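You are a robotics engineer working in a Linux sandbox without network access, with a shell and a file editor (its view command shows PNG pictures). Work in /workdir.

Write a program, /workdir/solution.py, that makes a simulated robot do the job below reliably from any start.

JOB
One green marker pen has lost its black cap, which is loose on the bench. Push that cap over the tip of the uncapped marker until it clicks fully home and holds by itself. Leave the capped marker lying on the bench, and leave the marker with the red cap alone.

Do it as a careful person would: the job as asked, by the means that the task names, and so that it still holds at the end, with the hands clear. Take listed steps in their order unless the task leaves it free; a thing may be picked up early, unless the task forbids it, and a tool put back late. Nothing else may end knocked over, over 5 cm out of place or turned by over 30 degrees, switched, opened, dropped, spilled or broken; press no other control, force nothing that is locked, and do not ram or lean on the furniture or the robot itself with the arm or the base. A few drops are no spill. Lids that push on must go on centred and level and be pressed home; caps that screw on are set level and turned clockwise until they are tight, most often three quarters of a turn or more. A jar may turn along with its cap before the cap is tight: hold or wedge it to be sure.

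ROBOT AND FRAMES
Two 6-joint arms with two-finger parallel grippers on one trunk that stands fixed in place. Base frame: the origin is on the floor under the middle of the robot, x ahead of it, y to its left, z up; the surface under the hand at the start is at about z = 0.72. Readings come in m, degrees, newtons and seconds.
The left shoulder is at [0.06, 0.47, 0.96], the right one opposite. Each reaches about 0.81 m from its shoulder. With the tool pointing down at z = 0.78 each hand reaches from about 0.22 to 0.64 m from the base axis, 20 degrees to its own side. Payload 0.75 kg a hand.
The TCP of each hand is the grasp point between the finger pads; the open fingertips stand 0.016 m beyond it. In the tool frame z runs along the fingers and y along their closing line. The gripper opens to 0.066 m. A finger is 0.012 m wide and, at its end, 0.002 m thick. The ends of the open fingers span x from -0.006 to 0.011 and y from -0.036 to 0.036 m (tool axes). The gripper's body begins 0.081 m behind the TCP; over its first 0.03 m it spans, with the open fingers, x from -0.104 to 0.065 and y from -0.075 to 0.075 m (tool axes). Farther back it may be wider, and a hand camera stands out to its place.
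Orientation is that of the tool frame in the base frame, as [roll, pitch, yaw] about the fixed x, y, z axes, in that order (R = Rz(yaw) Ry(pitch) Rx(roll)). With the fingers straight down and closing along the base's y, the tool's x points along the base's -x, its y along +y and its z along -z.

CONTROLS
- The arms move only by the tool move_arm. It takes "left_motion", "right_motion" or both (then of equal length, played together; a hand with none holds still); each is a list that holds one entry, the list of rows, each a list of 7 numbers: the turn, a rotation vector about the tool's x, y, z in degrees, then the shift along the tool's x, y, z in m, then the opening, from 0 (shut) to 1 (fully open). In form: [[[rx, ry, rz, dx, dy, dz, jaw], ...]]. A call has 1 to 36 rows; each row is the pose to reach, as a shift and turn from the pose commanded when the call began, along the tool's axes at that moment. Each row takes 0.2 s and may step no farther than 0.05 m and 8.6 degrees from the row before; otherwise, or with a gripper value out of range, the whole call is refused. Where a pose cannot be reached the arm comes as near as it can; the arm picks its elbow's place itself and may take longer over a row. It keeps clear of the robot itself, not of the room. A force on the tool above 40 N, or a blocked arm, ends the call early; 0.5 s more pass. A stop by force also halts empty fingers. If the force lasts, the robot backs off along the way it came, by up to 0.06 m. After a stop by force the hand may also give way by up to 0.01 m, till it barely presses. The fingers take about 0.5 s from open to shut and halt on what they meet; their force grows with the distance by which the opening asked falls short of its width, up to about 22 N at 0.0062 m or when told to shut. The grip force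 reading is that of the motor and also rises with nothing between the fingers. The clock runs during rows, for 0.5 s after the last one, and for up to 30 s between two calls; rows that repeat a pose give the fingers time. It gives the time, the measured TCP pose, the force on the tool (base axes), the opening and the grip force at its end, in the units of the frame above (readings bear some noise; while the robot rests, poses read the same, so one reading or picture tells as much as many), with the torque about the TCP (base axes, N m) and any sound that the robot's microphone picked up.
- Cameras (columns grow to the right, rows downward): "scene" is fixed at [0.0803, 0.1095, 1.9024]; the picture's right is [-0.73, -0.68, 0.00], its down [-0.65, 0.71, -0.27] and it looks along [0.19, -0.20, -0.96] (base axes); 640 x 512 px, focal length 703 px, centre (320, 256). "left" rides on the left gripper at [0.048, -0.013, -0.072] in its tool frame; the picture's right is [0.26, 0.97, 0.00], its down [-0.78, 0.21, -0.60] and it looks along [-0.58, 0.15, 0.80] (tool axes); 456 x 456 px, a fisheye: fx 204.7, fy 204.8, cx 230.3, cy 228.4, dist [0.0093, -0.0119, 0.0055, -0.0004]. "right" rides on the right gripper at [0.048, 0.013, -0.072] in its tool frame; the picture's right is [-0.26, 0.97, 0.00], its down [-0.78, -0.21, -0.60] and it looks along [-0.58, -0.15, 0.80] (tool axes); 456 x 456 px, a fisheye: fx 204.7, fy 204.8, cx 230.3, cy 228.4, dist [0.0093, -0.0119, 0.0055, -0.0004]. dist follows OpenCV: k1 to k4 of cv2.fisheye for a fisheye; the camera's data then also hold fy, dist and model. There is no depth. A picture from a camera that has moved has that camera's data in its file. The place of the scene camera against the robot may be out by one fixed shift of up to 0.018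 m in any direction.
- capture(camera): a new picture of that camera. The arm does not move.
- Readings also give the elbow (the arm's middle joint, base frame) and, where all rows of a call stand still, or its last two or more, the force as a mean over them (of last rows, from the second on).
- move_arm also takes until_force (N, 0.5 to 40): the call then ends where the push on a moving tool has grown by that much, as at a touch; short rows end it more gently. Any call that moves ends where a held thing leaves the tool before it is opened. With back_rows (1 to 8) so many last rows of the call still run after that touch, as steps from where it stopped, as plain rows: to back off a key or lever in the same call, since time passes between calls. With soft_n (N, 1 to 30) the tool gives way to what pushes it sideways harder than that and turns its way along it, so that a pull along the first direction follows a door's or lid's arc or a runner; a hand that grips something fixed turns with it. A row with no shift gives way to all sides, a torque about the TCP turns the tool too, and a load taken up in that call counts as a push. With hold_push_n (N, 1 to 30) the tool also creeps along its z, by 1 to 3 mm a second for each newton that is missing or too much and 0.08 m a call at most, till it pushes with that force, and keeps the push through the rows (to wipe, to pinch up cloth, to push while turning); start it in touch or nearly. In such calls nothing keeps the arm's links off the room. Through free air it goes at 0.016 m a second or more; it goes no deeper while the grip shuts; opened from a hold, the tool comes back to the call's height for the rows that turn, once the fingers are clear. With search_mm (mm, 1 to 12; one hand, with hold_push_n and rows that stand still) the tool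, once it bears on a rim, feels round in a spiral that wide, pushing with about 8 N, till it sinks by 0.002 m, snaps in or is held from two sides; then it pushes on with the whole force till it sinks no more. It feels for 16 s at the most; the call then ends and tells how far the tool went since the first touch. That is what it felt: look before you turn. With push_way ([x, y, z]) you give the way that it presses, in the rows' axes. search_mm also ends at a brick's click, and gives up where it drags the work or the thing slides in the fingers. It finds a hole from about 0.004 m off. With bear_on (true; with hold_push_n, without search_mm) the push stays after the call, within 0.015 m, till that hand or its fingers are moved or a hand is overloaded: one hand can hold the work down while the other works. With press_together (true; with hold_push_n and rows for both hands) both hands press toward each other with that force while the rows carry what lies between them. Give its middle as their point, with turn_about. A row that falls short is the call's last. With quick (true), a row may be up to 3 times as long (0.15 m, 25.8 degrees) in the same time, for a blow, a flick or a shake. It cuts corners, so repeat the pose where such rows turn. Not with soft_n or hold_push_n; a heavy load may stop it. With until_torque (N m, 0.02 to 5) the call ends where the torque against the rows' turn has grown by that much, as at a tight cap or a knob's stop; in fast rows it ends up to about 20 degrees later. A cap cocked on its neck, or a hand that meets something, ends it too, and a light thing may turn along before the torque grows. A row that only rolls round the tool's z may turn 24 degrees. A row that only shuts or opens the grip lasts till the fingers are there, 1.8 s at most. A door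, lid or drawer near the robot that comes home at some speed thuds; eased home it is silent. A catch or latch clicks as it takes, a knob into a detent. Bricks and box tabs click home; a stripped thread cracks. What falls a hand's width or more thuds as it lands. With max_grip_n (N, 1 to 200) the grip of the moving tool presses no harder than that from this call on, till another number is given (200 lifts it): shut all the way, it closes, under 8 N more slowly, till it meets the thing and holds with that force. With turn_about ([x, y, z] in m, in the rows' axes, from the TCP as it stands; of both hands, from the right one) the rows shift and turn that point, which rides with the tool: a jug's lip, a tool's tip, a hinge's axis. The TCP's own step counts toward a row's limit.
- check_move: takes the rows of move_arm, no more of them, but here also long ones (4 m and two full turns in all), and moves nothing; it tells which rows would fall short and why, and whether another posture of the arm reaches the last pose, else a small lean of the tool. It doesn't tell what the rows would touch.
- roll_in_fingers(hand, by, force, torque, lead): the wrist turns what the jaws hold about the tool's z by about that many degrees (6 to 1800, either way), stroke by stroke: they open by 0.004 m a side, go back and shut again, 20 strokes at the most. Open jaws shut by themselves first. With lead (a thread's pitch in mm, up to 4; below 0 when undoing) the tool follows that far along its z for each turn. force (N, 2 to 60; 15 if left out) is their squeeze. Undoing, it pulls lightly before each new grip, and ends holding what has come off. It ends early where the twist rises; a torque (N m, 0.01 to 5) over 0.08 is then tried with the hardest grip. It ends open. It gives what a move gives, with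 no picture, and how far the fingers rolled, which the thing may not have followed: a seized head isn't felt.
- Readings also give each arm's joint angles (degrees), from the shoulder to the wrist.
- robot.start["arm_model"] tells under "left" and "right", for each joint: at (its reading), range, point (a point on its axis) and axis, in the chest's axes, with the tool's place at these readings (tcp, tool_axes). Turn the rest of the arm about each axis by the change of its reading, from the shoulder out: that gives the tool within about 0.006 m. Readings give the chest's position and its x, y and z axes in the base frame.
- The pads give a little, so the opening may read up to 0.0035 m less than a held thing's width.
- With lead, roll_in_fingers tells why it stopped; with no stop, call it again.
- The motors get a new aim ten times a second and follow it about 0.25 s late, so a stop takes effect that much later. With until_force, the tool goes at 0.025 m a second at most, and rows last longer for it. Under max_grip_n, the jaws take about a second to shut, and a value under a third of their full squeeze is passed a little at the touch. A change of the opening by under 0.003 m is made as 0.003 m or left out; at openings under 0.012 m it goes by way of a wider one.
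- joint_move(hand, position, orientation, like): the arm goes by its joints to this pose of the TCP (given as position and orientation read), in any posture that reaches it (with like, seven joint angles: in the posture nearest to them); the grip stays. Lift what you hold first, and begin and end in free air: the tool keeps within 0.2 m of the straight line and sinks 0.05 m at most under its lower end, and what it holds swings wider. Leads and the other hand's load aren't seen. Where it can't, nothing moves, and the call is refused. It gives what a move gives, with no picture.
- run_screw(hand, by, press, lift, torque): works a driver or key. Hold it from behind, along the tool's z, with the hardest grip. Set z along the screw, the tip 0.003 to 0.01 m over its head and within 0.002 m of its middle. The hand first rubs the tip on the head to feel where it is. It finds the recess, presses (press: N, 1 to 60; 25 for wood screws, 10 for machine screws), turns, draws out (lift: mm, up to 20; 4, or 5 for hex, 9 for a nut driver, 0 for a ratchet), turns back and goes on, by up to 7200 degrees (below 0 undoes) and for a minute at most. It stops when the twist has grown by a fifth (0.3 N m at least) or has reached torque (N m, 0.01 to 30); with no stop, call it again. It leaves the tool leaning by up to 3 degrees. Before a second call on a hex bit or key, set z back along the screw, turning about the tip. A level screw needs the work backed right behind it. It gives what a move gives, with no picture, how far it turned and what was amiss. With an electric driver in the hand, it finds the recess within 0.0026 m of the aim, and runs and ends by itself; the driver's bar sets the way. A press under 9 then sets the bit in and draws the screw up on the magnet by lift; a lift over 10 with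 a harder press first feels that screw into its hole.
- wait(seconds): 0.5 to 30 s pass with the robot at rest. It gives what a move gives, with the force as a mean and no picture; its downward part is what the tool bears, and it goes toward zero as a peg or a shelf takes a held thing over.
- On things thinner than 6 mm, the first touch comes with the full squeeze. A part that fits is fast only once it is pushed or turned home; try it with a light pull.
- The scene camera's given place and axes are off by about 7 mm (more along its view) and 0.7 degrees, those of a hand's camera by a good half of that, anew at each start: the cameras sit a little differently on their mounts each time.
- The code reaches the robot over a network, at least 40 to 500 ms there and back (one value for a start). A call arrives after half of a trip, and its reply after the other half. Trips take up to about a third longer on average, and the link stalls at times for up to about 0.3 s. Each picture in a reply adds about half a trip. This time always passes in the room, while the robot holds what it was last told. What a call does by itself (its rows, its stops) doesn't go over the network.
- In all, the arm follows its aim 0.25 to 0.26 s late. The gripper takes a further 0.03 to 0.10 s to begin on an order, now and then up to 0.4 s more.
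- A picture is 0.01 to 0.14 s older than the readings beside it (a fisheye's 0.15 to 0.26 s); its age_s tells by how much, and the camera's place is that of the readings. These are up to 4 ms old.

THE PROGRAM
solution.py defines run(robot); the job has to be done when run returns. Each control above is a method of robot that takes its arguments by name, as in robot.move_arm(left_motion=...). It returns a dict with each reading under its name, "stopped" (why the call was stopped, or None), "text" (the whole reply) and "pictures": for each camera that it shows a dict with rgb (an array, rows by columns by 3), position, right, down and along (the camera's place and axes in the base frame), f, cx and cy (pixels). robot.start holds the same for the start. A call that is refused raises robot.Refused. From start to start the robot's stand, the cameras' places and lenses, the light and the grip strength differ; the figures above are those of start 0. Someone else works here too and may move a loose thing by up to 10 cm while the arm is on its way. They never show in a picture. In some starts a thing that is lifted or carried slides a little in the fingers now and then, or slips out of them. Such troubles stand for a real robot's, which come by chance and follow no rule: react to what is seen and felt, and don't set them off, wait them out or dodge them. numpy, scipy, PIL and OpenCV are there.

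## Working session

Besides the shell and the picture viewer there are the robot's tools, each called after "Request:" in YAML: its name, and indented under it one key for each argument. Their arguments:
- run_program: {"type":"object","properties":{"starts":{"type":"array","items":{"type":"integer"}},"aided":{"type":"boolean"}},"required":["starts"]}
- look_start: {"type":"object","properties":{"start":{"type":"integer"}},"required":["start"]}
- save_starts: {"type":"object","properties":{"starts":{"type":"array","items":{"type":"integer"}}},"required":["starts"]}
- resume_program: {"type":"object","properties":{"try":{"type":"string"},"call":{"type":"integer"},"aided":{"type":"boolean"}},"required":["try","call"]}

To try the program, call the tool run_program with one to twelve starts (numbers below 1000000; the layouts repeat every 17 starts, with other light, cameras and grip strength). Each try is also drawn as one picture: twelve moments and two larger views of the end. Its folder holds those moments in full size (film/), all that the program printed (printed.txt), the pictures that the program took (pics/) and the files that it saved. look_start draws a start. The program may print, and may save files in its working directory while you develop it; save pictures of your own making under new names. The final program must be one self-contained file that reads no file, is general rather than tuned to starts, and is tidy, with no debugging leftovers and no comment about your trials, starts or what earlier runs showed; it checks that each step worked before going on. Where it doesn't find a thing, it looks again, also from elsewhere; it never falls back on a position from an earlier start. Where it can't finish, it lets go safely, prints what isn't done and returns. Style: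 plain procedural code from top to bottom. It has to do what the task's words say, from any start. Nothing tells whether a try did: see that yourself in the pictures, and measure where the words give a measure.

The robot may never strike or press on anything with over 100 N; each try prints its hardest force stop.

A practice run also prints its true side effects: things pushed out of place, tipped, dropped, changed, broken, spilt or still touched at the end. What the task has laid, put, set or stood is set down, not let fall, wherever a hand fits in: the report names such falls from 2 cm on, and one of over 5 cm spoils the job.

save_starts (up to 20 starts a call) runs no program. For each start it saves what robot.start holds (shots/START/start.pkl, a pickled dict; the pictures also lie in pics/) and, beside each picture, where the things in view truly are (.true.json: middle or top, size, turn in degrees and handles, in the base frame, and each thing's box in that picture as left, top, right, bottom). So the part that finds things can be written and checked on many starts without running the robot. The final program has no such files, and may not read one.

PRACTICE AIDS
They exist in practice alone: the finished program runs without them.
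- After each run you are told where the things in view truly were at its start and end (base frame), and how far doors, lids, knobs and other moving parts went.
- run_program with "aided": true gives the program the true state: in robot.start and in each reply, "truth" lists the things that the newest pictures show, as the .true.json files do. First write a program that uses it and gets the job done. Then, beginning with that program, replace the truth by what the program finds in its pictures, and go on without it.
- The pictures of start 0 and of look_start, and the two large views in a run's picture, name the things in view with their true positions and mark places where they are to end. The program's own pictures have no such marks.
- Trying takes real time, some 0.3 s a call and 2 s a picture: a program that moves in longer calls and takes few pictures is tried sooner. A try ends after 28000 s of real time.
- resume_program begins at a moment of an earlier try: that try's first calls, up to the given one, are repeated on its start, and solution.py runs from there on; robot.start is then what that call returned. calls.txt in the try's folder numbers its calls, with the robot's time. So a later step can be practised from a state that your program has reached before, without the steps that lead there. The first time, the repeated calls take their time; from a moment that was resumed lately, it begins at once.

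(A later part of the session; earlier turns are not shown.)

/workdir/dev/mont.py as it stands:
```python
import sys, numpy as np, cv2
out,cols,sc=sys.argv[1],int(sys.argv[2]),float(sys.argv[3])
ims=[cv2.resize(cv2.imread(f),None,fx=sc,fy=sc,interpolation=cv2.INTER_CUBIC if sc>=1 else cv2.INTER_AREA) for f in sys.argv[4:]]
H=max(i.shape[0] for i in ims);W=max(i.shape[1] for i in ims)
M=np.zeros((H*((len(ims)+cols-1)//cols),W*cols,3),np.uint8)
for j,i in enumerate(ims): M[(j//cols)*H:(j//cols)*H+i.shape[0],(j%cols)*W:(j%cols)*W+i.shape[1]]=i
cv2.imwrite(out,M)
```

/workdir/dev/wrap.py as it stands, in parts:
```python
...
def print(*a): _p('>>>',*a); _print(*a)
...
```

Request:
run_program:
  starts: [1234,5821,13577,24680,91357,150003,271828,314159,486201,654321,777013,998877]

```text
start 1234: the program ran to its end; ended at 120 s after 77 calls; force stops 0; side effects: none; picture: runs/030_start1234/film.png
truly, at the start (base frame, m): black-ink marker pen middle [0.359, 0.161, 0.73], turned -53.0 degrees; marker cap middle [0.35, -0.08, 0.744], turned -90.0 degrees; contents card middle [0.505, 0.23, 0.72], turned -86.0 degrees; red-ink marker pen middle [0.535, -0.252, 0.73], turned 168.0 degrees; rubber stamp middle [0.515, 0.1, 0.759], turned -82.0 degrees; contents card middle [0.56, -0.15, 0.72], turned -104.0 degrees; ink pad middle [0.525, -0.01, 0.726], turned -90.0 degrees; label roll middle [0.63, 0.3, 0.771], turned -90.0 degrees; marker cap middle [0.587, -0.263, 0.731], turned 168.0 degrees; ink pad lid middle [0.597, -0.01, 0.732], turned to 170.0 degrees (shut 0.0, open 175.0); polythene sleeve middle [0.56, -0.4, 0.72], its own corners [[0.461, -0.335, 0.72], [0.469, -0.475, 0.72], [0.658, -0.465, 0.72], [0.651, -0.325, 0.72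]], 100% lying open; first bench drawer middle [0.416, 0.167, 0.589], slid to 0.0 (shut 0.0, open 0.32); second bench drawer middle [0.416, -0.27, 0.589], slid to 0.0 (shut 0.0, open 0.32); postal scale tare button middle [0.696, -0.078, 0.739], slid to -0.0 (shut 0.0, open 0.002); printer switch middle [0.74, 0.268, 0.809], turned to -10.0 degrees (shut -10.0, open 10.0); print button middle [0.738, 0.175, 0.808], slid to -0.0 (shut 0.0, open 0.003)
truly, at the end (base frame, m): black-ink marker pen middle [0.361, 0.157, 0.73], turned -29.0 degrees; marker cap middle [0.37, 0.209, 0.731], turned -10.0 degrees; contents card middle [0.505, 0.23, 0.72], turned -86.0 degrees; red-ink marker pen middle [0.535, -0.252, 0.73], turned 168.0 degrees; rubber stamp middle [0.515, 0.1, 0.759], turned -82.0 degrees; contents card middle [0.56, -0.15, 0.72], turned -104.0 degrees; marker cap middle [0.587, -0.263, 0.731], turned 168.0 degrees; second bench drawer middle [0.416, -0.27, 0.589], slid to 0.0 (shut 0.0, open 0.32); label roll middle [0.63, 0.3, 0.771], turned -90.0 degrees; polythene sleeve middle [0.56, -0.4, 0.72], its own corners [[0.461, -0.335, 0.72], [0.469, -0.475, 0.72], [0.658, -0.465, 0.72], [0.651, -0.325, 0.72]], 100% lying open; first bench drawer middle [0.416, 0.167, 0.589], slid to 0.0 (shut 0.0, open 0.32); ink pad middle [0.525, -0.01, 0.726], turned -90.0 degrees; ink pad lid middle [0.597, -0.01, 0.732], turned to 170.0 degrees (shut 0.0, open 175.0); sponge middle [0.51, -0.56, 0.736]; postal scale tare button middle [0.696, -0.078, 0.739], slid to -0.0 (shut 0.0, open 0.002)
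truly, parts that move: ink pad lid turns from 0 (shut) to 175 (open) degrees: 170 at the start, 170 to 170 on the way, 170 at the end; first bench drawer slides from 0 (shut) to 320 (open) mm: 0 at the start, 0 to 0 on the way, 0 at the end; second bench drawer slides from 0 (shut) to 320 (open) mm: 0 at the start, 0 to 0 on the way, 0 at the end; postal scale tare button slides from 0 (shut) to 2 (open) mm: -0 at the start, -0 to -0 on the way, -0 at the end; printer switch turns from -10 (shut) to 10 (open) degrees: -10 at the start, -10 to -10 on the way, -10 at the end; print button slides from 0 (shut) to 3 (open) mm: -0 at the start, -0 to -0 on the way, -0 at the end
The cap is on and the marker lies on the bench.

start 5821: the program ran to its end; ended at 130 s after 80 calls; force stops 0; side effects: none; picture: runs/030_start5821/film.png
truly, at the start (base frame, m): black-ink marker pen middle [0.359, 0.161, 0.73], turned -53.0 degrees; rubber stamp middle [0.515, 0.1, 0.759], turned -82.0 degrees; marker cap middle [0.35, -0.08, 0.744], turned -90.0 degrees; contents card middle [0.505, 0.23, 0.72], turned -86.0 degrees; ink pad middle [0.525, -0.01, 0.726], turned -90.0 degrees; label roll middle [0.63, 0.3, 0.771], turned -90.0 degrees; ink pad lid middle [0.597, -0.01, 0.732], turned to 170.0 degrees (shut 0.0, open 175.0); first bench drawer middle [0.416, 0.167, 0.589], slid to 0.0 (shut 0.0, open 0.32); contents card middle [0.56, -0.15, 0.72], turned -104.0 degrees; red-ink marker pen middle [0.535, -0.252, 0.73], turned 168.0 degrees; print button middle [0.738, 0.175, 0.808], slid to -0.0 (shut 0.0, open 0.003); printer switch middle [0.74, 0.268, 0.809], turned to -10.0 degrees (shut -10.0, open 10.0); marker cap middle [0.587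, -0.263, 0.731], turned 168.0 degrees
truly, at the end (base frame, m): black-ink marker pen middle [0.358, 0.159, 0.73], turned -10.0 degrees; marker cap middle [0.366, 0.212, 0.73], turned -9.0 degrees; contents card middle [0.505, 0.23, 0.72], turned -86.0 degrees; red-ink marker pen middle [0.535, -0.252, 0.73], turned 168.0 degrees; rubber stamp middle [0.515, 0.1, 0.759], turned -82.0 degrees; contents card middle [0.56, -0.15, 0.72], turned -104.0 degrees; marker cap middle [0.587, -0.263, 0.731], turned 168.0 degrees; second bench drawer middle [0.416, -0.27, 0.589], slid to 0.0 (shut 0.0, open 0.32); first bench drawer middle [0.416, 0.167, 0.589], slid to 0.0 (shut 0.0, open 0.32); label roll middle [0.63, 0.3, 0.771], turned -90.0 degrees; polythene sleeve middle [0.56, -0.4, 0.72], its own corners [[0.461, -0.335, 0.72], [0.469, -0.475, 0.72], [0.658, -0.465, 0.72], [0.651, -0.325, 0.72]], 100% lying open; ink pad middle [0.525, -0.01, 0.726], turned -90.0 degrees; ink pad lid middle [0.597, -0.01, 0.732], turned to 170.0 degrees (shut 0.0, open 175.0); sponge middle [0.51, -0.56, 0.736]; print button middle [0.738, 0.175, 0.808], slid to -0.0 (shut 0.0, open 0.003); postal scale tare button middle [0.696, -0.078, 0.739], slid to -0.0 (shut 0.0, open 0.002)
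truly, parts that move: ink pad lid turns from 0 (shut) to 175 (open) degrees: 170 at the start, 170 to 170 on the way, 170 at the end; first bench drawer slides from 0 (shut) to 320 (open) mm: 0 at the start, 0 to 0 on the way, 0 at the end; print button slides from 0 (shut) to 3 (open) mm: -0 at the start, -0 to -0 on the way, -0 at the end; printer switch turns from -10 (shut) to 10 (open) degrees: -10 at the start, -10 to -10 on the way, -10 at the end; second bench drawer slides from 0 (shut) to 320 (open) mm: 0 at the start, 0 to 0 on the way, 0 at the end; postal scale tare button slides from 0 (shut) to 2 (open) mm: -0 at the start, -0 to -0 on the way, -0 at the end
The cap is on and the marker lies on the bench.

start 13577: the program ran to its end; ended at 166 s after 89 calls; force stops 0; side effects: none; picture: runs/030_start13577/film.png
truly, at the start (base frame, m): black-ink marker pen middle [0.359, 0.111, 0.73], turned -53.0 degrees; marker cap middle [0.35, -0.13, 0.744], turned -90.0 degrees; rubber stamp middle [0.515, 0.05, 0.759], turned -82.0 degrees; contents card middle [0.505, 0.18, 0.72], turned -86.0 degrees; red-ink marker pen middle [0.535, -0.302, 0.73], turned 168.0 degrees; label roll middle [0.63, 0.25, 0.771], turned -90.0 degrees; contents card middle [0.56, -0.2, 0.72], turned -104.0 degrees; ink pad middle [0.525, -0.06, 0.726], turned -90.0 degrees; marker cap middle [0.587, -0.313, 0.731], turned 168.0 degrees; ink pad lid middle [0.597, -0.06, 0.732], turned to 170.0 degrees (shut 0.0, open 175.0); print button middle [0.738, 0.125, 0.808], slid to -0.0 (shut 0.0, open 0.003); printer switch middle [0.74, 0.218, 0.809], turned to -10.0 degrees (shut -10.0, open 10.0); polythene sleeve middle [0.56, -0.45, 0.72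], its own corners [[0.461, -0.385, 0.72], [0.469, -0.525, 0.72], [0.658, -0.515, 0.72], [0.651, -0.375, 0.72]], 100% lying open; postal scale tare button middle [0.696, -0.128, 0.739], slid to -0.0 (shut 0.0, open 0.002); label printer middle [0.819, 0.17, 0.762], turned -90.0 degrees
truly, at the end (base frame, m): black-ink marker pen middle [0.363, 0.108, 0.73], turned -10.0 degrees; marker cap middle [0.371, 0.161, 0.73], turned -8.0 degrees; contents card middle [0.505, 0.18, 0.72], turned -86.0 degrees; red-ink marker pen middle [0.535, -0.302, 0.73], turned 168.0 degrees; contents card middle [0.56, -0.2, 0.72], turned -104.0 degrees; rubber stamp middle [0.515, 0.05, 0.759], turned -82.0 degrees; marker cap middle [0.587, -0.313, 0.731], turned 168.0 degrees; ink pad middle [0.525, -0.06, 0.726], turned -90.0 degrees; label roll middle [0.63, 0.25, 0.771], turned -90.0 degrees; polythene sleeve middle [0.56, -0.45, 0.72], its own corners [[0.461, -0.385, 0.72], [0.469, -0.525, 0.72], [0.658, -0.515, 0.72], [0.651, -0.375, 0.72]], 100% lying open; ink pad lid middle [0.597, -0.06, 0.732], turned to 170.0 degrees (shut 0.0, open 175.0); postal scale tare button middle [0.696, -0.128, 0.739], slid to -0.0 (shut 0.0, open 0.002); print button middle [0.738, 0.125, 0.808], slid to -0.0 (shut 0.0, open 0.003); sponge middle [0.51, -0.61, 0.736]
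truly, parts that move: ink pad lid turns from 0 (shut) to 175 (open) degrees: 170 at the start, 170 to 170 on the way, 170 at the end; print button slides from 0 (shut) to 3 (open) mm: -0 at the start, -0 to -0 on the way, -0 at the end; printer switch turns from -10 (shut) to 10 (open) degrees: -10 at the start, -10 to -10 on the way, -10 at the end; postal scale tare button slides from 0 (shut) to 2 (open) mm: -0 at the start, -0 to -0 on the way, -0 at the end
The cap is on and the marker lies on the bench.

start 24680: the program ran to its end; ended at 128 s after 82 calls; force stops 0; side effects: none; picture: runs/030_start24680/film.png
truly, at the start (base frame, m): black-ink marker pen middle [0.359, 0.111, 0.73], turned -53.0 degrees; marker cap middle [0.35, -0.13, 0.744], turned -90.0 degrees; ink pad middle [0.525, -0.06, 0.726], turned -90.0 degrees; contents card middle [0.56, -0.2, 0.72], turned -104.0 degrees; red-ink marker pen middle [0.535, -0.302, 0.73], turned 168.0 degrees; rubber stamp middle [0.515, 0.05, 0.759], turned -82.0 degrees; ink pad lid middle [0.597, -0.06, 0.732], turned to 170.0 degrees (shut 0.0, open 175.0); marker cap middle [0.587, -0.313, 0.731], turned 168.0 degrees; contents card middle [0.505, 0.18, 0.72], turned -86.0 degrees; postal scale tare button middle [0.696, -0.128, 0.739], slid to -0.0 (shut 0.0, open 0.002); label roll middle [0.63, 0.25, 0.771], turned -90.0 degrees; polythene sleeve middle [0.56, -0.45, 0.72], its own corners [[0.461, -0.385, 0.72], [0.469, -0.525, 0.72], [0.658, -0.515, 0.72], [0.651, -0.375, 0.72]], 100% lying open; second bench drawer middle [0.416, -0.32, 0.589], slid to 0.0 (shut 0.0, open 0.32)
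truly, at the end (base frame, m): black-ink marker pen middle [0.358, 0.108, 0.73], turned -139.0 degrees; marker cap middle [0.366, 0.16, 0.731], turned -8.0 degrees; contents card middle [0.505, 0.18, 0.72], turned -86.0 degrees; red-ink marker pen middle [0.535, -0.302, 0.73], turned 168.0 degrees; contents card middle [0.56, -0.2, 0.72], turned -104.0 degrees; rubber stamp middle [0.515, 0.05, 0.759], turned -82.0 degrees; marker cap middle [0.587, -0.313, 0.731], turned 168.0 degrees; ink pad middle [0.525, -0.06, 0.726], turned -90.0 degrees; label roll middle [0.63, 0.25, 0.771], turned -90.0 degrees; second bench drawer middle [0.416, -0.32, 0.589], slid to 0.0 (shut 0.0, open 0.32); first bench drawer middle [0.416, 0.117, 0.589], slid to 0.0 (shut 0.0, open 0.32); polythene sleeve middle [0.56, -0.45, 0.72], its own corners [[0.461, -0.385, 0.72], [0.469, -0.525, 0.72], [0.658, -0.515, 0.72], [0.651, -0.375, 0.72]], 100% lying open; ink pad lid middle [0.597, -0.06, 0.732], turned to 170.0 degrees (shut 0.0, open 175.0); postal scale tare button middle [0.696, -0.128, 0.739], slid to -0.0 (shut 0.0, open 0.002); sponge middle [0.51, -0.61, 0.736]
truly, parts that move: ink pad lid turns from 0 (shut) to 175 (open) degrees: 170 at the start, 170 to 170 on the way, 170 at the end; postal scale tare button slides from 0 (shut) to 2 (open) mm: -0 at the start, -0 to -0 on the way, -0 at the end; second bench drawer slides from 0 (shut) to 320 (open) mm: 0 at the start, 0 to 0 on the way, 0 at the end; first bench drawer slides from 0 (shut) to 320 (open) mm: 0 at the start, 0 to 0 on the way, 0 at the end; print button slides from 0 (shut) to 3 (open) mm: -0 at the start, -0 to -0 on the way, -0 at the end; printer switch turns from -10 (shut) to 10 (open) degrees: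 -10 at the start, -10 to -10 on the way, -10 at the end
The cap is on and the marker lies on the bench.

start 91357: the program ran to its end; ended at 133 s after 90 calls; force stops 0; side effects: none; picture: runs/030_start91357/film.png
truly, at the start (base frame, m): black-ink marker pen middle [0.359, 0.111, 0.73], turned -53.0 degrees; marker cap middle [0.35, -0.13, 0.744], turned -90.0 degrees; ink pad middle [0.525, -0.06, 0.726], turned -90.0 degrees; contents card middle [0.56, -0.2, 0.72], turned -104.0 degrees; red-ink marker pen middle [0.535, -0.302, 0.73], turned 168.0 degrees; rubber stamp middle [0.515, 0.05, 0.759], turned -82.0 degrees; ink pad lid middle [0.597, -0.06, 0.732], turned to 170.0 degrees (shut 0.0, open 175.0); marker cap middle [0.587, -0.313, 0.731], turned 168.0 degrees; contents card middle [0.505, 0.18, 0.72], turned -86.0 degrees; postal scale tare button middle [0.696, -0.128, 0.739], slid to -0.0 (shut 0.0, open 0.002); second bench drawer middle [0.416, -0.32, 0.589], slid to 0.0 (shut 0.0, open 0.32); label roll middle [0.63, 0.25, 0.771], turned -90.0 degrees; polythene sleeve middle [0.56, -0.45, 0.72], its own corners [[0.461, -0.385, 0.72], [0.469, -0.525, 0.72], [0.658, -0.515, 0.72], [0.651, -0.375, 0.72]], 100% lying open
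truly, at the end (base frame, m): black-ink marker pen middle [0.353, 0.11, 0.731], turned 175.0 degrees; marker cap middle [0.358, 0.163, 0.731], turned -6.0 degrees; contents card middle [0.505, 0.18, 0.72], turned -86.0 degrees; red-ink marker pen middle [0.535, -0.302, 0.73], turned 168.0 degrees; contents card middle [0.56, -0.2, 0.72], turned -104.0 degrees; rubber stamp middle [0.515, 0.05, 0.759], turned -82.0 degrees; ink pad middle [0.525, -0.06, 0.726], turned -90.0 degrees; marker cap middle [0.587, -0.313, 0.731], turned 168.0 degrees; label roll middle [0.63, 0.25, 0.771], turned -90.0 degrees; second bench drawer middle [0.416, -0.32, 0.589], slid to 0.0 (shut 0.0, open 0.32); first bench drawer middle [0.416, 0.117, 0.589], slid to 0.0 (shut 0.0, open 0.32); polythene sleeve middle [0.56, -0.45, 0.72], its own corners [[0.461, -0.385, 0.72], [0.469, -0.525, 0.72], [0.658, -0.515, 0.72], [0.651, -0.375, 0.72]], 100% lying open; ink pad lid middle [0.597, -0.06, 0.732], turned to 170.0 degrees (shut 0.0, open 175.0); postal scale tare button middle [0.696, -0.128, 0.739], slid to -0.0 (shut 0.0, open 0.002); sponge middle [0.51, -0.61, 0.736]
truly, parts that move: ink pad lid turns from 0 (shut) to 175 (open) degrees: 170 at the start, 170 to 170 on the way, 170 at the end; postal scale tare button slides from 0 (shut) to 2 (open) mm: -0 at the start, -0 to -0 on the way, -0 at the end; second bench drawer slides from 0 (shut) to 320 (open) mm: 0 at the start, 0 to 0 on the way, 0 at the end; first bench drawer slides from 0 (shut) to 320 (open) mm: 0 at the start, 0 to 0 on the way, 0 at the end; printer switch turns from -10 (shut) to 10 (open) degrees: -10 at the start, -10 to -10 on the way, -10 at the end; print button slides from 0 (shut) to 3 (open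) mm: -0 at the start, -0 to -0 on the way, -0 at the end
The cap is on and the marker lies on the bench.

start 150003: the program ran to its end; ended at 131 s after 91 calls; force stops 0; side effects: none; picture: runs/030_start150003/film.png
truly, at the start (base frame, m): black-ink marker pen middle [0.359, 0.111, 0.73], turned -53.0 degrees; rubber stamp middle [0.515, 0.05, 0.759], turned -82.0 degrees; contents card middle [0.505, 0.18, 0.72], turned -86.0 degrees; marker cap middle [0.35, -0.13, 0.744], turned -90.0 degrees; ink pad middle [0.525, -0.06, 0.726], turned -90.0 degrees; label roll middle [0.63, 0.25, 0.771], turned -90.0 degrees; ink pad lid middle [0.597, -0.06, 0.732], turned to 170.0 degrees (shut 0.0, open 175.0); first bench drawer middle [0.416, 0.117, 0.589], slid to 0.0 (shut 0.0, open 0.32); print button middle [0.738, 0.125, 0.808], slid to -0.0 (shut 0.0, open 0.003); printer switch middle [0.74, 0.218, 0.809], turned to -10.0 degrees (shut -10.0, open 10.0); contents card middle [0.56, -0.2, 0.72], turned -104.0 degrees; red-ink marker pen middle [0.535, -0.302, 0.73], turned 168.0 degrees; postal scale tare button middle [0.696, -0.128, 0.739], slid to -0.0 (shut 0.0, open 0.002); label printer middle [0.819, 0.17, 0.762], turned -90.0 degrees; marker cap middle [0.587, -0.313, 0.731], turned 168.0 degrees
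truly, at the end (base frame, m): black-ink marker pen middle [0.359, 0.108, 0.73], turned -39.0 degrees; marker cap middle [0.366, 0.161, 0.731], turned -7.0 degrees; contents card middle [0.505, 0.18, 0.72], turned -86.0 degrees; red-ink marker pen middle [0.535, -0.302, 0.73], turned 168.0 degrees; contents card middle [0.56, -0.2, 0.72], turned -104.0 degrees; rubber stamp middle [0.515, 0.05, 0.759], turned -82.0 degrees; ink pad middle [0.525, -0.06, 0.726], turned -90.0 degrees; marker cap middle [0.587, -0.313, 0.731], turned 168.0 degrees; label roll middle [0.63, 0.25, 0.771], turned -90.0 degrees; second bench drawer middle [0.416, -0.32, 0.589], slid to 0.0 (shut 0.0, open 0.32); first bench drawer middle [0.416, 0.117, 0.589], slid to 0.0 (shut 0.0, open 0.32); polythene sleeve middle [0.56, -0.45, 0.72], its own corners [[0.461, -0.385, 0.72], [0.469, -0.525, 0.72], [0.658, -0.515, 0.72], [0.651, -0.375, 0.72]], 100% lying open; ink pad lid middle [0.597, -0.06, 0.732], turned to 170.0 degrees (shut 0.0, open 175.0); postal scale tare button middle [0.696, -0.128, 0.739], slid to -0.0 (shut 0.0, open 0.002); print button middle [0.738, 0.125, 0.808], slid to -0.0 (shut 0.0, open 0.003); sponge middle [0.51, -0.61, 0.736]
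truly, parts that move: ink pad lid turns from 0 (shut) to 175 (open) degrees: 170 at the start, 170 to 170 on the way, 170 at the end; first bench drawer slides from 0 (shut) to 320 (open) mm: 0 at the start, 0 to 0 on the way, 0 at the end; print button slides from 0 (shut) to 3 (open) mm: -0 at the start, -0 to -0 on the way, -0 at the end; printer switch turns from -10 (shut) to 10 (open) degrees: -10 at the start, -10 to -10 on the way, -10 at the end; postal scale tare button slides from 0 (shut) to 2 (open) mm: -0 at the start, -0 to -0 on the way, -0 at the end; second bench drawer slides from 0 (shut) to 320 (open) mm: 0 at the start, 0 to 0 on the way, 0 at the end
The cap is on and the marker lies on the bench.

start 271828: the program ran to its end; ended at 120 s after 77 calls; force stops 0; side effects: none; picture: runs/030_start271828/film.png
truly, at the start (base frame, m): black-ink marker pen middle [0.359, 0.111, 0.73], turned -53.0 degrees; rubber stamp middle [0.515, 0.05, 0.759], turned -82.0 degrees; contents card middle [0.505, 0.18, 0.72], turned -86.0 degrees; marker cap middle [0.35, -0.13, 0.744], turned -90.0 degrees; label roll middle [0.63, 0.25, 0.771], turned -90.0 degrees; ink pad middle [0.525, -0.06, 0.726], turned -90.0 degrees; red-ink marker pen middle [0.535, -0.302, 0.73], turned 168.0 degrees; contents card middle [0.56, -0.2, 0.72], turned -104.0 degrees; ink pad lid middle [0.597, -0.06, 0.732], turned to 170.0 degrees (shut 0.0, open 175.0); first bench drawer middle [0.416, 0.117, 0.589], slid to 0.0 (shut 0.0, open 0.32); print button middle [0.738, 0.125, 0.808], slid to -0.0 (shut 0.0, open 0.003); marker cap middle [0.587, -0.313, 0.731], turned 168.0 degrees; printer switch middle [0.74, 0.218, 0.809], turned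 to -10.0 degrees (shut -10.0, open 10.0); postal scale tare button middle [0.696, -0.128, 0.739], slid to -0.0 (shut 0.0, open 0.002); polythene sleeve middle [0.56, -0.45, 0.72], its own corners [[0.461, -0.385, 0.72], [0.469, -0.525, 0.72], [0.658, -0.515, 0.72], [0.651, -0.375, 0.72]], 100% lying open; label printer middle [0.819, 0.17, 0.762], turned -90.0 degrees
truly, at the end (base frame, m): black-ink marker pen middle [0.359, 0.11, 0.73], turned -33.0 degrees; marker cap middle [0.366, 0.162, 0.731], turned -8.0 degrees; contents card middle [0.505, 0.18, 0.72], turned -86.0 degrees; red-ink marker pen middle [0.535, -0.302, 0.73], turned 168.0 degrees; contents card middle [0.56, -0.2, 0.72], turned -104.0 degrees; rubber stamp middle [0.515, 0.05, 0.759], turned -82.0 degrees; ink pad middle [0.525, -0.06, 0.726], turned -90.0 degrees; marker cap middle [0.587, -0.313, 0.731], turned 168.0 degrees; label roll middle [0.63, 0.25, 0.771], turned -90.0 degrees; second bench drawer middle [0.416, -0.32, 0.589], slid to 0.0 (shut 0.0, open 0.32); first bench drawer middle [0.416, 0.117, 0.589], slid to 0.0 (shut 0.0, open 0.32); polythene sleeve middle [0.56, -0.45, 0.72], its own corners [[0.461, -0.385, 0.72], [0.469, -0.525, 0.72], [0.658, -0.515, 0.72], [0.651, -0.375, 0.72]], 100% lying open; ink pad lid middle [0.597, -0.06, 0.732], turned to 170.0 degrees (shut 0.0, open 175.0); postal scale tare button middle [0.696, -0.128, 0.739], slid to -0.0 (shut 0.0, open 0.002); print button middle [0.738, 0.125, 0.808], slid to -0.0 (shut 0.0, open 0.003); sponge middle [0.51, -0.61, 0.736]
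truly, parts that move: ink pad lid turns from 0 (shut) to 175 (open) degrees: 170 at the start, 170 to 170 on the way, 170 at the end; first bench drawer slides from 0 (shut) to 320 (open) mm: 0 at the start, 0 to 0 on the way, 0 at the end; print button slides from 0 (shut) to 3 (open) mm: -0 at the start, -0 to -0 on the way, -0 at the end; printer switch turns from -10 (shut) to 10 (open) degrees: -10 at the start, -10 to -10 on the way, -10 at the end; postal scale tare button slides from 0 (shut) to 2 (open) mm: -0 at the start, -0 to -0 on the way, -0 at the end; second bench drawer slides from 0 (shut) to 320 (open) mm: 0 at the start, 0 to 0 on the way, 0 at the end
The cap is on and the marker lies on the bench.

start 314159: the program ran to its end; ended at 143 s after 90 calls; force stops 0; side effects: none; picture: runs/030_start314159/film.png
truly, at the start (base frame, m): black-ink marker pen middle [0.359, 0.111, 0.73], turned -53.0 degrees; contents card middle [0.505, 0.18, 0.72], turned -86.0 degrees; marker cap middle [0.35, -0.13, 0.744], turned -90.0 degrees; rubber stamp middle [0.515, 0.05, 0.759], turned -82.0 degrees; label roll middle [0.63, 0.25, 0.771], turned -90.0 degrees; red-ink marker pen middle [0.535, -0.302, 0.73], turned 168.0 degrees; contents card middle [0.56, -0.2, 0.72], turned -104.0 degrees; ink pad middle [0.525, -0.06, 0.726], turned -90.0 degrees; marker cap middle [0.587, -0.313, 0.731], turned 168.0 degrees; printer switch middle [0.74, 0.218, 0.809], turned to -10.0 degrees (shut -10.0, open 10.0); print button middle [0.738, 0.125, 0.808], slid to -0.0 (shut 0.0, open 0.003); ink pad lid middle [0.597, -0.06, 0.732], turned to 170.0 degrees (shut 0.0, open 175.0); first bench drawer middle [0.416, 0.117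, 0.589], slid to 0.0 (shut 0.0, open 0.32); polythene sleeve middle [0.56, -0.45, 0.72], its own corners [[0.461, -0.385, 0.72], [0.469, -0.525, 0.72], [0.658, -0.515, 0.72], [0.651, -0.375, 0.72]], 100% lying open; label printer middle [0.819, 0.17, 0.762], turned -90.0 degrees; second bench drawer middle [0.416, -0.32, 0.589], slid to 0.0 (shut 0.0, open 0.32)
truly, at the end (base frame, m): black-ink marker pen middle [0.356, 0.107, 0.73], turned -166.0 degrees; marker cap middle [0.362, 0.159, 0.731], turned -6.0 degrees; contents card middle [0.505, 0.18, 0.72], turned -86.0 degrees; red-ink marker pen middle [0.535, -0.302, 0.73], turned 168.0 degrees; contents card middle [0.56, -0.2, 0.72], turned -104.0 degrees; rubber stamp middle [0.515, 0.05, 0.759], turned -82.0 degrees; ink pad middle [0.525, -0.06, 0.726], turned -90.0 degrees; marker cap middle [0.587, -0.313, 0.731], turned 168.0 degrees; label roll middle [0.63, 0.25, 0.771], turned -90.0 degrees; second bench drawer middle [0.416, -0.32, 0.589], slid to 0.0 (shut 0.0, open 0.32); first bench drawer middle [0.416, 0.117, 0.589], slid to 0.0 (shut 0.0, open 0.32); ink pad lid middle [0.597, -0.06, 0.732], turned to 170.0 degrees (shut 0.0, open 175.0); polythene sleeve middle [0.56, -0.45, 0.72], its own corners [[0.461, -0.385, 0.72], [0.469, -0.525, 0.72], [0.658, -0.515, 0.72], [0.651, -0.375, 0.72]], 100% lying open; sponge middle [0.51, -0.61, 0.736]
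truly, parts that move: printer switch turns from -10 (shut) to 10 (open) degrees: -10 at the start, -10 to -10 on the way, -10 at the end; print button slides from 0 (shut) to 3 (open) mm: -0 at the start, -0 to -0 on the way, -0 at the end; ink pad lid turns from 0 (shut) to 175 (open) degrees: 170 at the start, 170 to 170 on the way, 170 at the end; first bench drawer slides from 0 (shut) to 320 (open) mm: 0 at the start, 0 to 0 on the way, 0 at the end; second bench drawer slides from 0 (shut) to 320 (open) mm: 0 at the start, 0 to 0 on the way, 0 at the end; postal scale tare button slides from 0 (shut) to 2 (open) mm: -0 at the start, -0 to -0 on the way, -0 at the end
The cap is on and the marker lies on the bench.

start 486201: the program ran to its end; ended at 152 s after 82 calls; force stops 0; side effects: none; picture: runs/030_start486201/film.png
truly, at the start (base frame, m): black-ink marker pen middle [0.359, 0.161, 0.73], turned -53.0 degrees; marker cap middle [0.35, -0.08, 0.744], turned -90.0 degrees; red-ink marker pen middle [0.535, -0.252, 0.73], turned 168.0 degrees; contents card middle [0.56, -0.15, 0.72], turned -104.0 degrees; ink pad middle [0.525, -0.01, 0.726], turned -90.0 degrees; contents card middle [0.505, 0.23, 0.72], turned -86.0 degrees; label roll middle [0.63, 0.3, 0.771], turned -90.0 degrees; marker cap middle [0.587, -0.263, 0.731], turned 168.0 degrees; ink pad lid middle [0.597, -0.01, 0.732], turned to 170.0 degrees (shut 0.0, open 175.0); rubber stamp middle [0.515, 0.1, 0.759], turned -82.0 degrees; printer switch middle [0.74, 0.268, 0.809], turned to -10.0 degrees (shut -10.0, open 10.0); print button middle [0.738, 0.175, 0.808], slid to -0.0 (shut 0.0, open 0.003); postal scale tare button middle [0.696,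 -0.078, 0.739], slid to -0.0 (shut 0.0, open 0.002); polythene sleeve middle [0.56, -0.4, 0.72], its own corners [[0.461, -0.335, 0.72], [0.469, -0.475, 0.72], [0.659, -0.465, 0.72], [0.651, -0.325, 0.72]], 100% lying open; label printer middle [0.818, 0.22, 0.762], turned -90.0 degrees
truly, at the end (base frame, m): black-ink marker pen middle [0.357, 0.16, 0.73], turned -57.0 degrees; marker cap middle [0.364, 0.212, 0.731], turned -8.0 degrees; contents card middle [0.505, 0.23, 0.72], turned -86.0 degrees; red-ink marker pen middle [0.535, -0.252, 0.73], turned 168.0 degrees; rubber stamp middle [0.515, 0.1, 0.759], turned -82.0 degrees; contents card middle [0.56, -0.15, 0.72], turned -104.0 degrees; marker cap middle [0.587, -0.263, 0.731], turned 168.0 degrees; label roll middle [0.63, 0.3, 0.771], turned -90.0 degrees; polythene sleeve middle [0.56, -0.4, 0.72], its own corners [[0.461, -0.335, 0.72], [0.469, -0.475, 0.72], [0.659, -0.465, 0.72], [0.651, -0.325, 0.72]], 100% lying open; ink pad middle [0.525, -0.01, 0.726], turned -90.0 degrees; ink pad lid middle [0.597, -0.01, 0.732], turned to 170.0 degrees (shut 0.0, open 175.0); sponge middle [0.51, -0.56, 0.736]; postal scale tare button middle [0.696, -0.078, 0.739], slid to -0.0 (shut 0.0, open 0.002)
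truly, parts that move: ink pad lid turns from 0 (shut) to 175 (open) degrees: 170 at the start, 170 to 170 on the way, 170 at the end; printer switch turns from -10 (shut) to 10 (open) degrees: -10 at the start, -10 to -10 on the way, -10 at the end; print button slides from 0 (shut) to 3 (open) mm: -0 at the start, -0 to -0 on the way, -0 at the end; postal scale tare button slides from 0 (shut) to 2 (open) mm: -0 at the start, -0 to -0 on the way, -0 at the end
The cap is on and the marker lies on the bench.

start 654321: the program ran to its end; ended at 134 s after 82 calls; force stops 0; side effects: none; picture: runs/030_start654321/film.png
truly, at the start (base frame, m): black-ink marker pen middle [0.359, 0.111, 0.73], turned -53.0 degrees; marker cap middle [0.35, -0.13, 0.744], turned -90.0 degrees; rubber stamp middle [0.515, 0.05, 0.759], turned -82.0 degrees; contents card middle [0.505, 0.18, 0.72], turned -86.0 degrees; red-ink marker pen middle [0.535, -0.302, 0.73], turned 168.0 degrees; contents card middle [0.56, -0.2, 0.72], turned -104.0 degrees; ink pad middle [0.525, -0.06, 0.726], turned -90.0 degrees; marker cap middle [0.587, -0.313, 0.731], turned 168.0 degrees; ink pad lid middle [0.597, -0.06, 0.732], turned to 170.0 degrees (shut 0.0, open 175.0); label roll middle [0.63, 0.25, 0.771], turned -90.0 degrees; first bench drawer middle [0.416, 0.117, 0.589], slid to 0.0 (shut 0.0, open 0.32); polythene sleeve middle [0.56, -0.45, 0.72], its own corners [[0.461, -0.385, 0.72], [0.469, -0.525, 0.72], [0.658, -0.515, 0.72], [0.651, -0.375, 0.72]], 100% lying open
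truly, at the end (base frame, m): black-ink marker pen middle [0.362, 0.11, 0.73], turned -12.0 degrees; marker cap middle [0.371, 0.162, 0.73], turned -10.0 degrees; contents card middle [0.505, 0.18, 0.72], turned -86.0 degrees; red-ink marker pen middle [0.535, -0.302, 0.73], turned 168.0 degrees; contents card middle [0.56, -0.2, 0.72], turned -104.0 degrees; rubber stamp middle [0.515, 0.05, 0.759], turned -82.0 degrees; ink pad middle [0.525, -0.06, 0.726], turned -90.0 degrees; marker cap middle [0.587, -0.313, 0.731], turned 168.0 degrees; label roll middle [0.63, 0.25, 0.771], turned -90.0 degrees; second bench drawer middle [0.416, -0.32, 0.589], slid to 0.0 (shut 0.0, open 0.32); first bench drawer middle [0.416, 0.117, 0.589], slid to 0.0 (shut 0.0, open 0.32); polythene sleeve middle [0.56, -0.45, 0.72], its own corners [[0.461, -0.385, 0.72], [0.469, -0.525, 0.72], [0.658, -0.515, 0.72], [0.651, -0.375, 0.72]], 100% lying open; ink pad lid middle [0.597, -0.06, 0.732], turned to 170.0 degrees (shut 0.0, open 175.0); sponge middle [0.51, -0.61, 0.736]
truly, parts that move: ink pad lid turns from 0 (shut) to 175 (open) degrees: 170 at the start, 170 to 170 on the way, 170 at the end; first bench drawer slides from 0 (shut) to 320 (open) mm: 0 at the start, 0 to 0 on the way, 0 at the end; second bench drawer slides from 0 (shut) to 320 (open) mm: 0 at the start, 0 to 0 on the way, 0 at the end; printer switch turns from -10 (shut) to 10 (open) degrees: -10 at the start, -10 to -10 on the way, -10 at the end; print button slides from 0 (shut) to 3 (open) mm: -0 at the start, -0 to -0 on the way, -0 at the end; postal scale tare button slides from 0 (shut) to 2 (open) mm: -0 at the start, -0 to -0 on the way, -0 at the end
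The cap is on and the marker lies on the bench.

start 777013: the program ran to its end; ended at 183 s after 92 calls; force stops 0; side effects: none; picture: runs/030_start777013/film.png
truly, at the start (base frame, m): black-ink marker pen middle [0.359, 0.111, 0.73], turned -53.0 degrees; rubber stamp middle [0.515, 0.05, 0.759], turned -82.0 degrees; marker cap middle [0.35, -0.13, 0.744], turned -90.0 degrees; contents card middle [0.505, 0.18, 0.72], turned -86.0 degrees; ink pad middle [0.525, -0.06, 0.726], turned -90.0 degrees; red-ink marker pen middle [0.535, -0.302, 0.73], turned 168.0 degrees; contents card middle [0.56, -0.2, 0.72], turned -104.0 degrees; label roll middle [0.63, 0.25, 0.771], turned -90.0 degrees; ink pad lid middle [0.597, -0.06, 0.732], turned to 170.0 degrees (shut 0.0, open 175.0); marker cap middle [0.587, -0.313, 0.731], turned 168.0 degrees; print button middle [0.738, 0.125, 0.808], slid to -0.0 (shut 0.0, open 0.003); polythene sleeve middle [0.56, -0.45, 0.72], its own corners [[0.461, -0.385, 0.72], [0.469, -0.525, 0.72], [0.659, -0.515, 0.72], [0.651, -0.375, 0.72]], 100% lying open
truly, at the end (base frame, m): black-ink marker pen middle [0.36, 0.109, 0.73], turned -11.0 degrees; marker cap middle [0.368, 0.161, 0.73], turned -9.0 degrees; contents card middle [0.505, 0.18, 0.72], turned -86.0 degrees; red-ink marker pen middle [0.535, -0.302, 0.73], turned 168.0 degrees; contents card middle [0.56, -0.2, 0.72], turned -104.0 degrees; rubber stamp middle [0.515, 0.05, 0.759], turned -82.0 degrees; marker cap middle [0.587, -0.313, 0.731], turned 168.0 degrees; ink pad middle [0.525, -0.06, 0.726], turned -90.0 degrees; label roll middle [0.63, 0.25, 0.771], turned -90.0 degrees; polythene sleeve middle [0.56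, -0.45, 0.72], its own corners [[0.461, -0.385, 0.72], [0.469, -0.525, 0.72], [0.659, -0.515, 0.72], [0.651, -0.375, 0.72]], 100% lying open; ink pad lid middle [0.597, -0.06, 0.732], turned to 170.0 degrees (shut 0.0, open 175.0); postal scale tare button middle [0.696, -0.128, 0.739], slid to -0.0 (shut 0.0, open 0.002); print button middle [0.738, 0.125, 0.808], slid to -0.0 (shut 0.0, open 0.003); sponge middle [0.51, -0.61, 0.736]
truly, parts that move: ink pad lid turns from 0 (shut) to 175 (open) degrees: 170 at the start, 170 to 170 on the way, 170 at the end; print button slides from 0 (shut) to 3 (open) mm: -0 at the start, -0 to -0 on the way, -0 at the end; printer switch turns from -10 (shut) to 10 (open) degrees: -10 at the start, -10 to -10 on the way, -10 at the end; postal scale tare button slides from 0 (shut) to 2 (open) mm: -0 at the start, -0 to -0 on the way, -0 at the end
The cap is on and the marker lies on the bench.

start 998877: the program ran to its end; ended at 126 s after 86 calls; force stops 0; side effects: none; picture: runs/030_start998877/film.png
truly, at the start (base frame, m): black-ink marker pen middle [0.359, 0.111, 0.73], turned -53.0 degrees; marker cap middle [0.35, -0.13, 0.744], turned -90.0 degrees; ink pad middle [0.525, -0.06, 0.726], turned -90.0 degrees; contents card middle [0.505, 0.18, 0.72], turned -86.0 degrees; rubber stamp middle [0.515, 0.05, 0.759], turned -82.0 degrees; contents card middle [0.56, -0.2, 0.72], turned -104.0 degrees; red-ink marker pen middle [0.535, -0.302, 0.73], turned 168.0 degrees; ink pad lid middle [0.597, -0.06, 0.732], turned to 170.0 degrees (shut 0.0, open 175.0); label roll middle [0.63, 0.25, 0.771], turned -90.0 degrees; marker cap middle [0.587, -0.313, 0.731], turned 168.0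 degrees; postal scale tare button middle [0.696, -0.128, 0.739], slid to -0.0 (shut 0.0, open 0.002); print button middle [0.738, 0.125, 0.808], slid to -0.0 (shut 0.0, open 0.003); first bench drawer middle [0.416, 0.117, 0.589], slid to 0.0 (shut 0.0, open 0.32); printer switch middle [0.74, 0.218, 0.809], turned to -10.0 degrees (shut -10.0, open 10.0); second bench drawer middle [0.416, -0.32, 0.589], slid to 0.0 (shut 0.0, open 0.32); polythene sleeve middle [0.56, -0.45, 0.72], its own corners [[0.461, -0.385, 0.72], [0.469, -0.525, 0.72], [0.658, -0.515, 0.72], [0.651, -0.375, 0.72]], 100% lying open
truly, at the end (base frame, m): black-ink marker pen middle [0.358, 0.109, 0.73], turned -15.0 degrees; marker cap middle [0.368, 0.161, 0.731], turned -11.0 degrees; contents card middle [0.505, 0.18, 0.72], turned -86.0 degrees; red-ink marker pen middle [0.535, -0.302, 0.73], turned 168.0 degrees; contents card middle [0.56, -0.2, 0.72], turned -104.0 degrees; rubber stamp middle [0.515, 0.05, 0.759], turned -82.0 degrees; ink pad middle [0.525, -0.06, 0.726], turned -90.0 degrees; marker cap middle [0.587, -0.313, 0.731], turned 168.0 degrees; label roll middle [0.63, 0.25, 0.771], turned -90.0 degrees; second bench drawer middle [0.416, -0.32, 0.589], slid to 0.0 (shut 0.0, open 0.32); first bench drawer middle [0.416, 0.117, 0.589], slid to 0.0 (shut 0.0, open 0.32); polythene sleeve middle [0.56, -0.45, 0.72], its own corners [[0.461, -0.385, 0.72], [0.469, -0.525, 0.72], [0.658, -0.515, 0.72], [0.651, -0.375, 0.72]], 100% lying open; ink pad lid middle [0.597, -0.06, 0.732], turned to 170.0 degrees (shut 0.0, open 175.0); postal scale tare button middle [0.696, -0.128, 0.739], slid to -0.0 (shut 0.0, open 0.002); sponge middle [0.51, -0.61, 0.736]
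truly, parts that move: ink pad lid turns from 0 (shut) to 175 (open) degrees: 170 at the start, 170 to 170 on the way, 170 at the end; postal scale tare button slides from 0 (shut) to 2 (open) mm: -0 at the start, -0 to -0 on the way, -0 at the end; print button slides from 0 (shut) to 3 (open) mm: -0 at the start, -0 to -0 on the way, -0 at the end; first bench drawer slides from 0 (shut) to 320 (open) mm: 0 at the start, 0 to 0 on the way, 0 at the end; printer switch turns from -10 (shut) to 10 (open) degrees: -10 at the start, -10 to -10 on the way, -10 at the end; second bench drawer slides from 0 (shut) to 320 (open) mm: 0 at the start, 0 to 0 on the way, 0 at the end
The cap is on and the marker lies on the bench.
```

```bash
cd /workdir; cmp solution.py runs/030_start1234/solution.py && echo same; fs=""; for d in runs/030_*; do fs="$fs $(ls $d/pics/*_left.png | tail -1)"; done; python dev/mont.py view/final030.png 4 0.7 $fs
python - <<'E'
import numpy as np
ends=[([0.361,0.157],[0.37,0.209]),([0.358,0.159],[0.366,0.212]),([0.363,0.108],[0.371,0.161]),([0.358,0.108],[0.366,0.16]),([0.353,0.11],[0.358,0.163]),([0.359,0.108],[0.366,0.161]),([0.359,0.11],[0.366,0.162]),([0.356,0.107],[0.362,0.159]),([0.357,0.16],[0.364,0.212]),([0.362,0.11],[0.371,0.162]),([0.36,0.109],[0.368,0.161]),([0.358,0.109],[0.368,0.161])]
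print([float(round(1e3*np.linalg.norm(np.subtract(a,b)),1)) for a,b in ends])
E
```

```text
same
[52.8, 53.6, 53.6, 52.6, 53.2, 53.5, 52.5, 52.3, 52.5, 52.8, 52.6, 53.0]
```

View /workdir/view/final030.png

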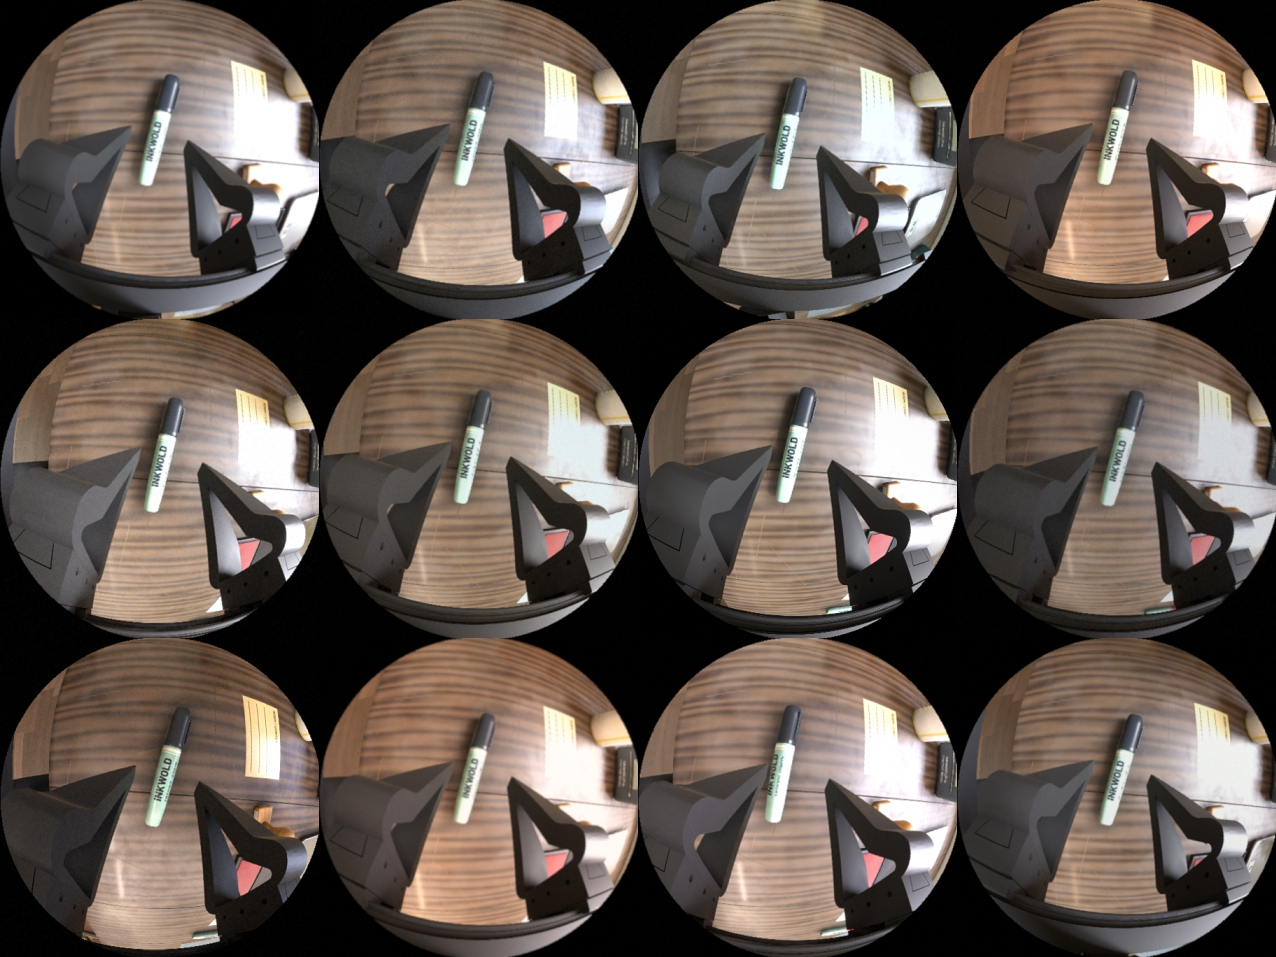

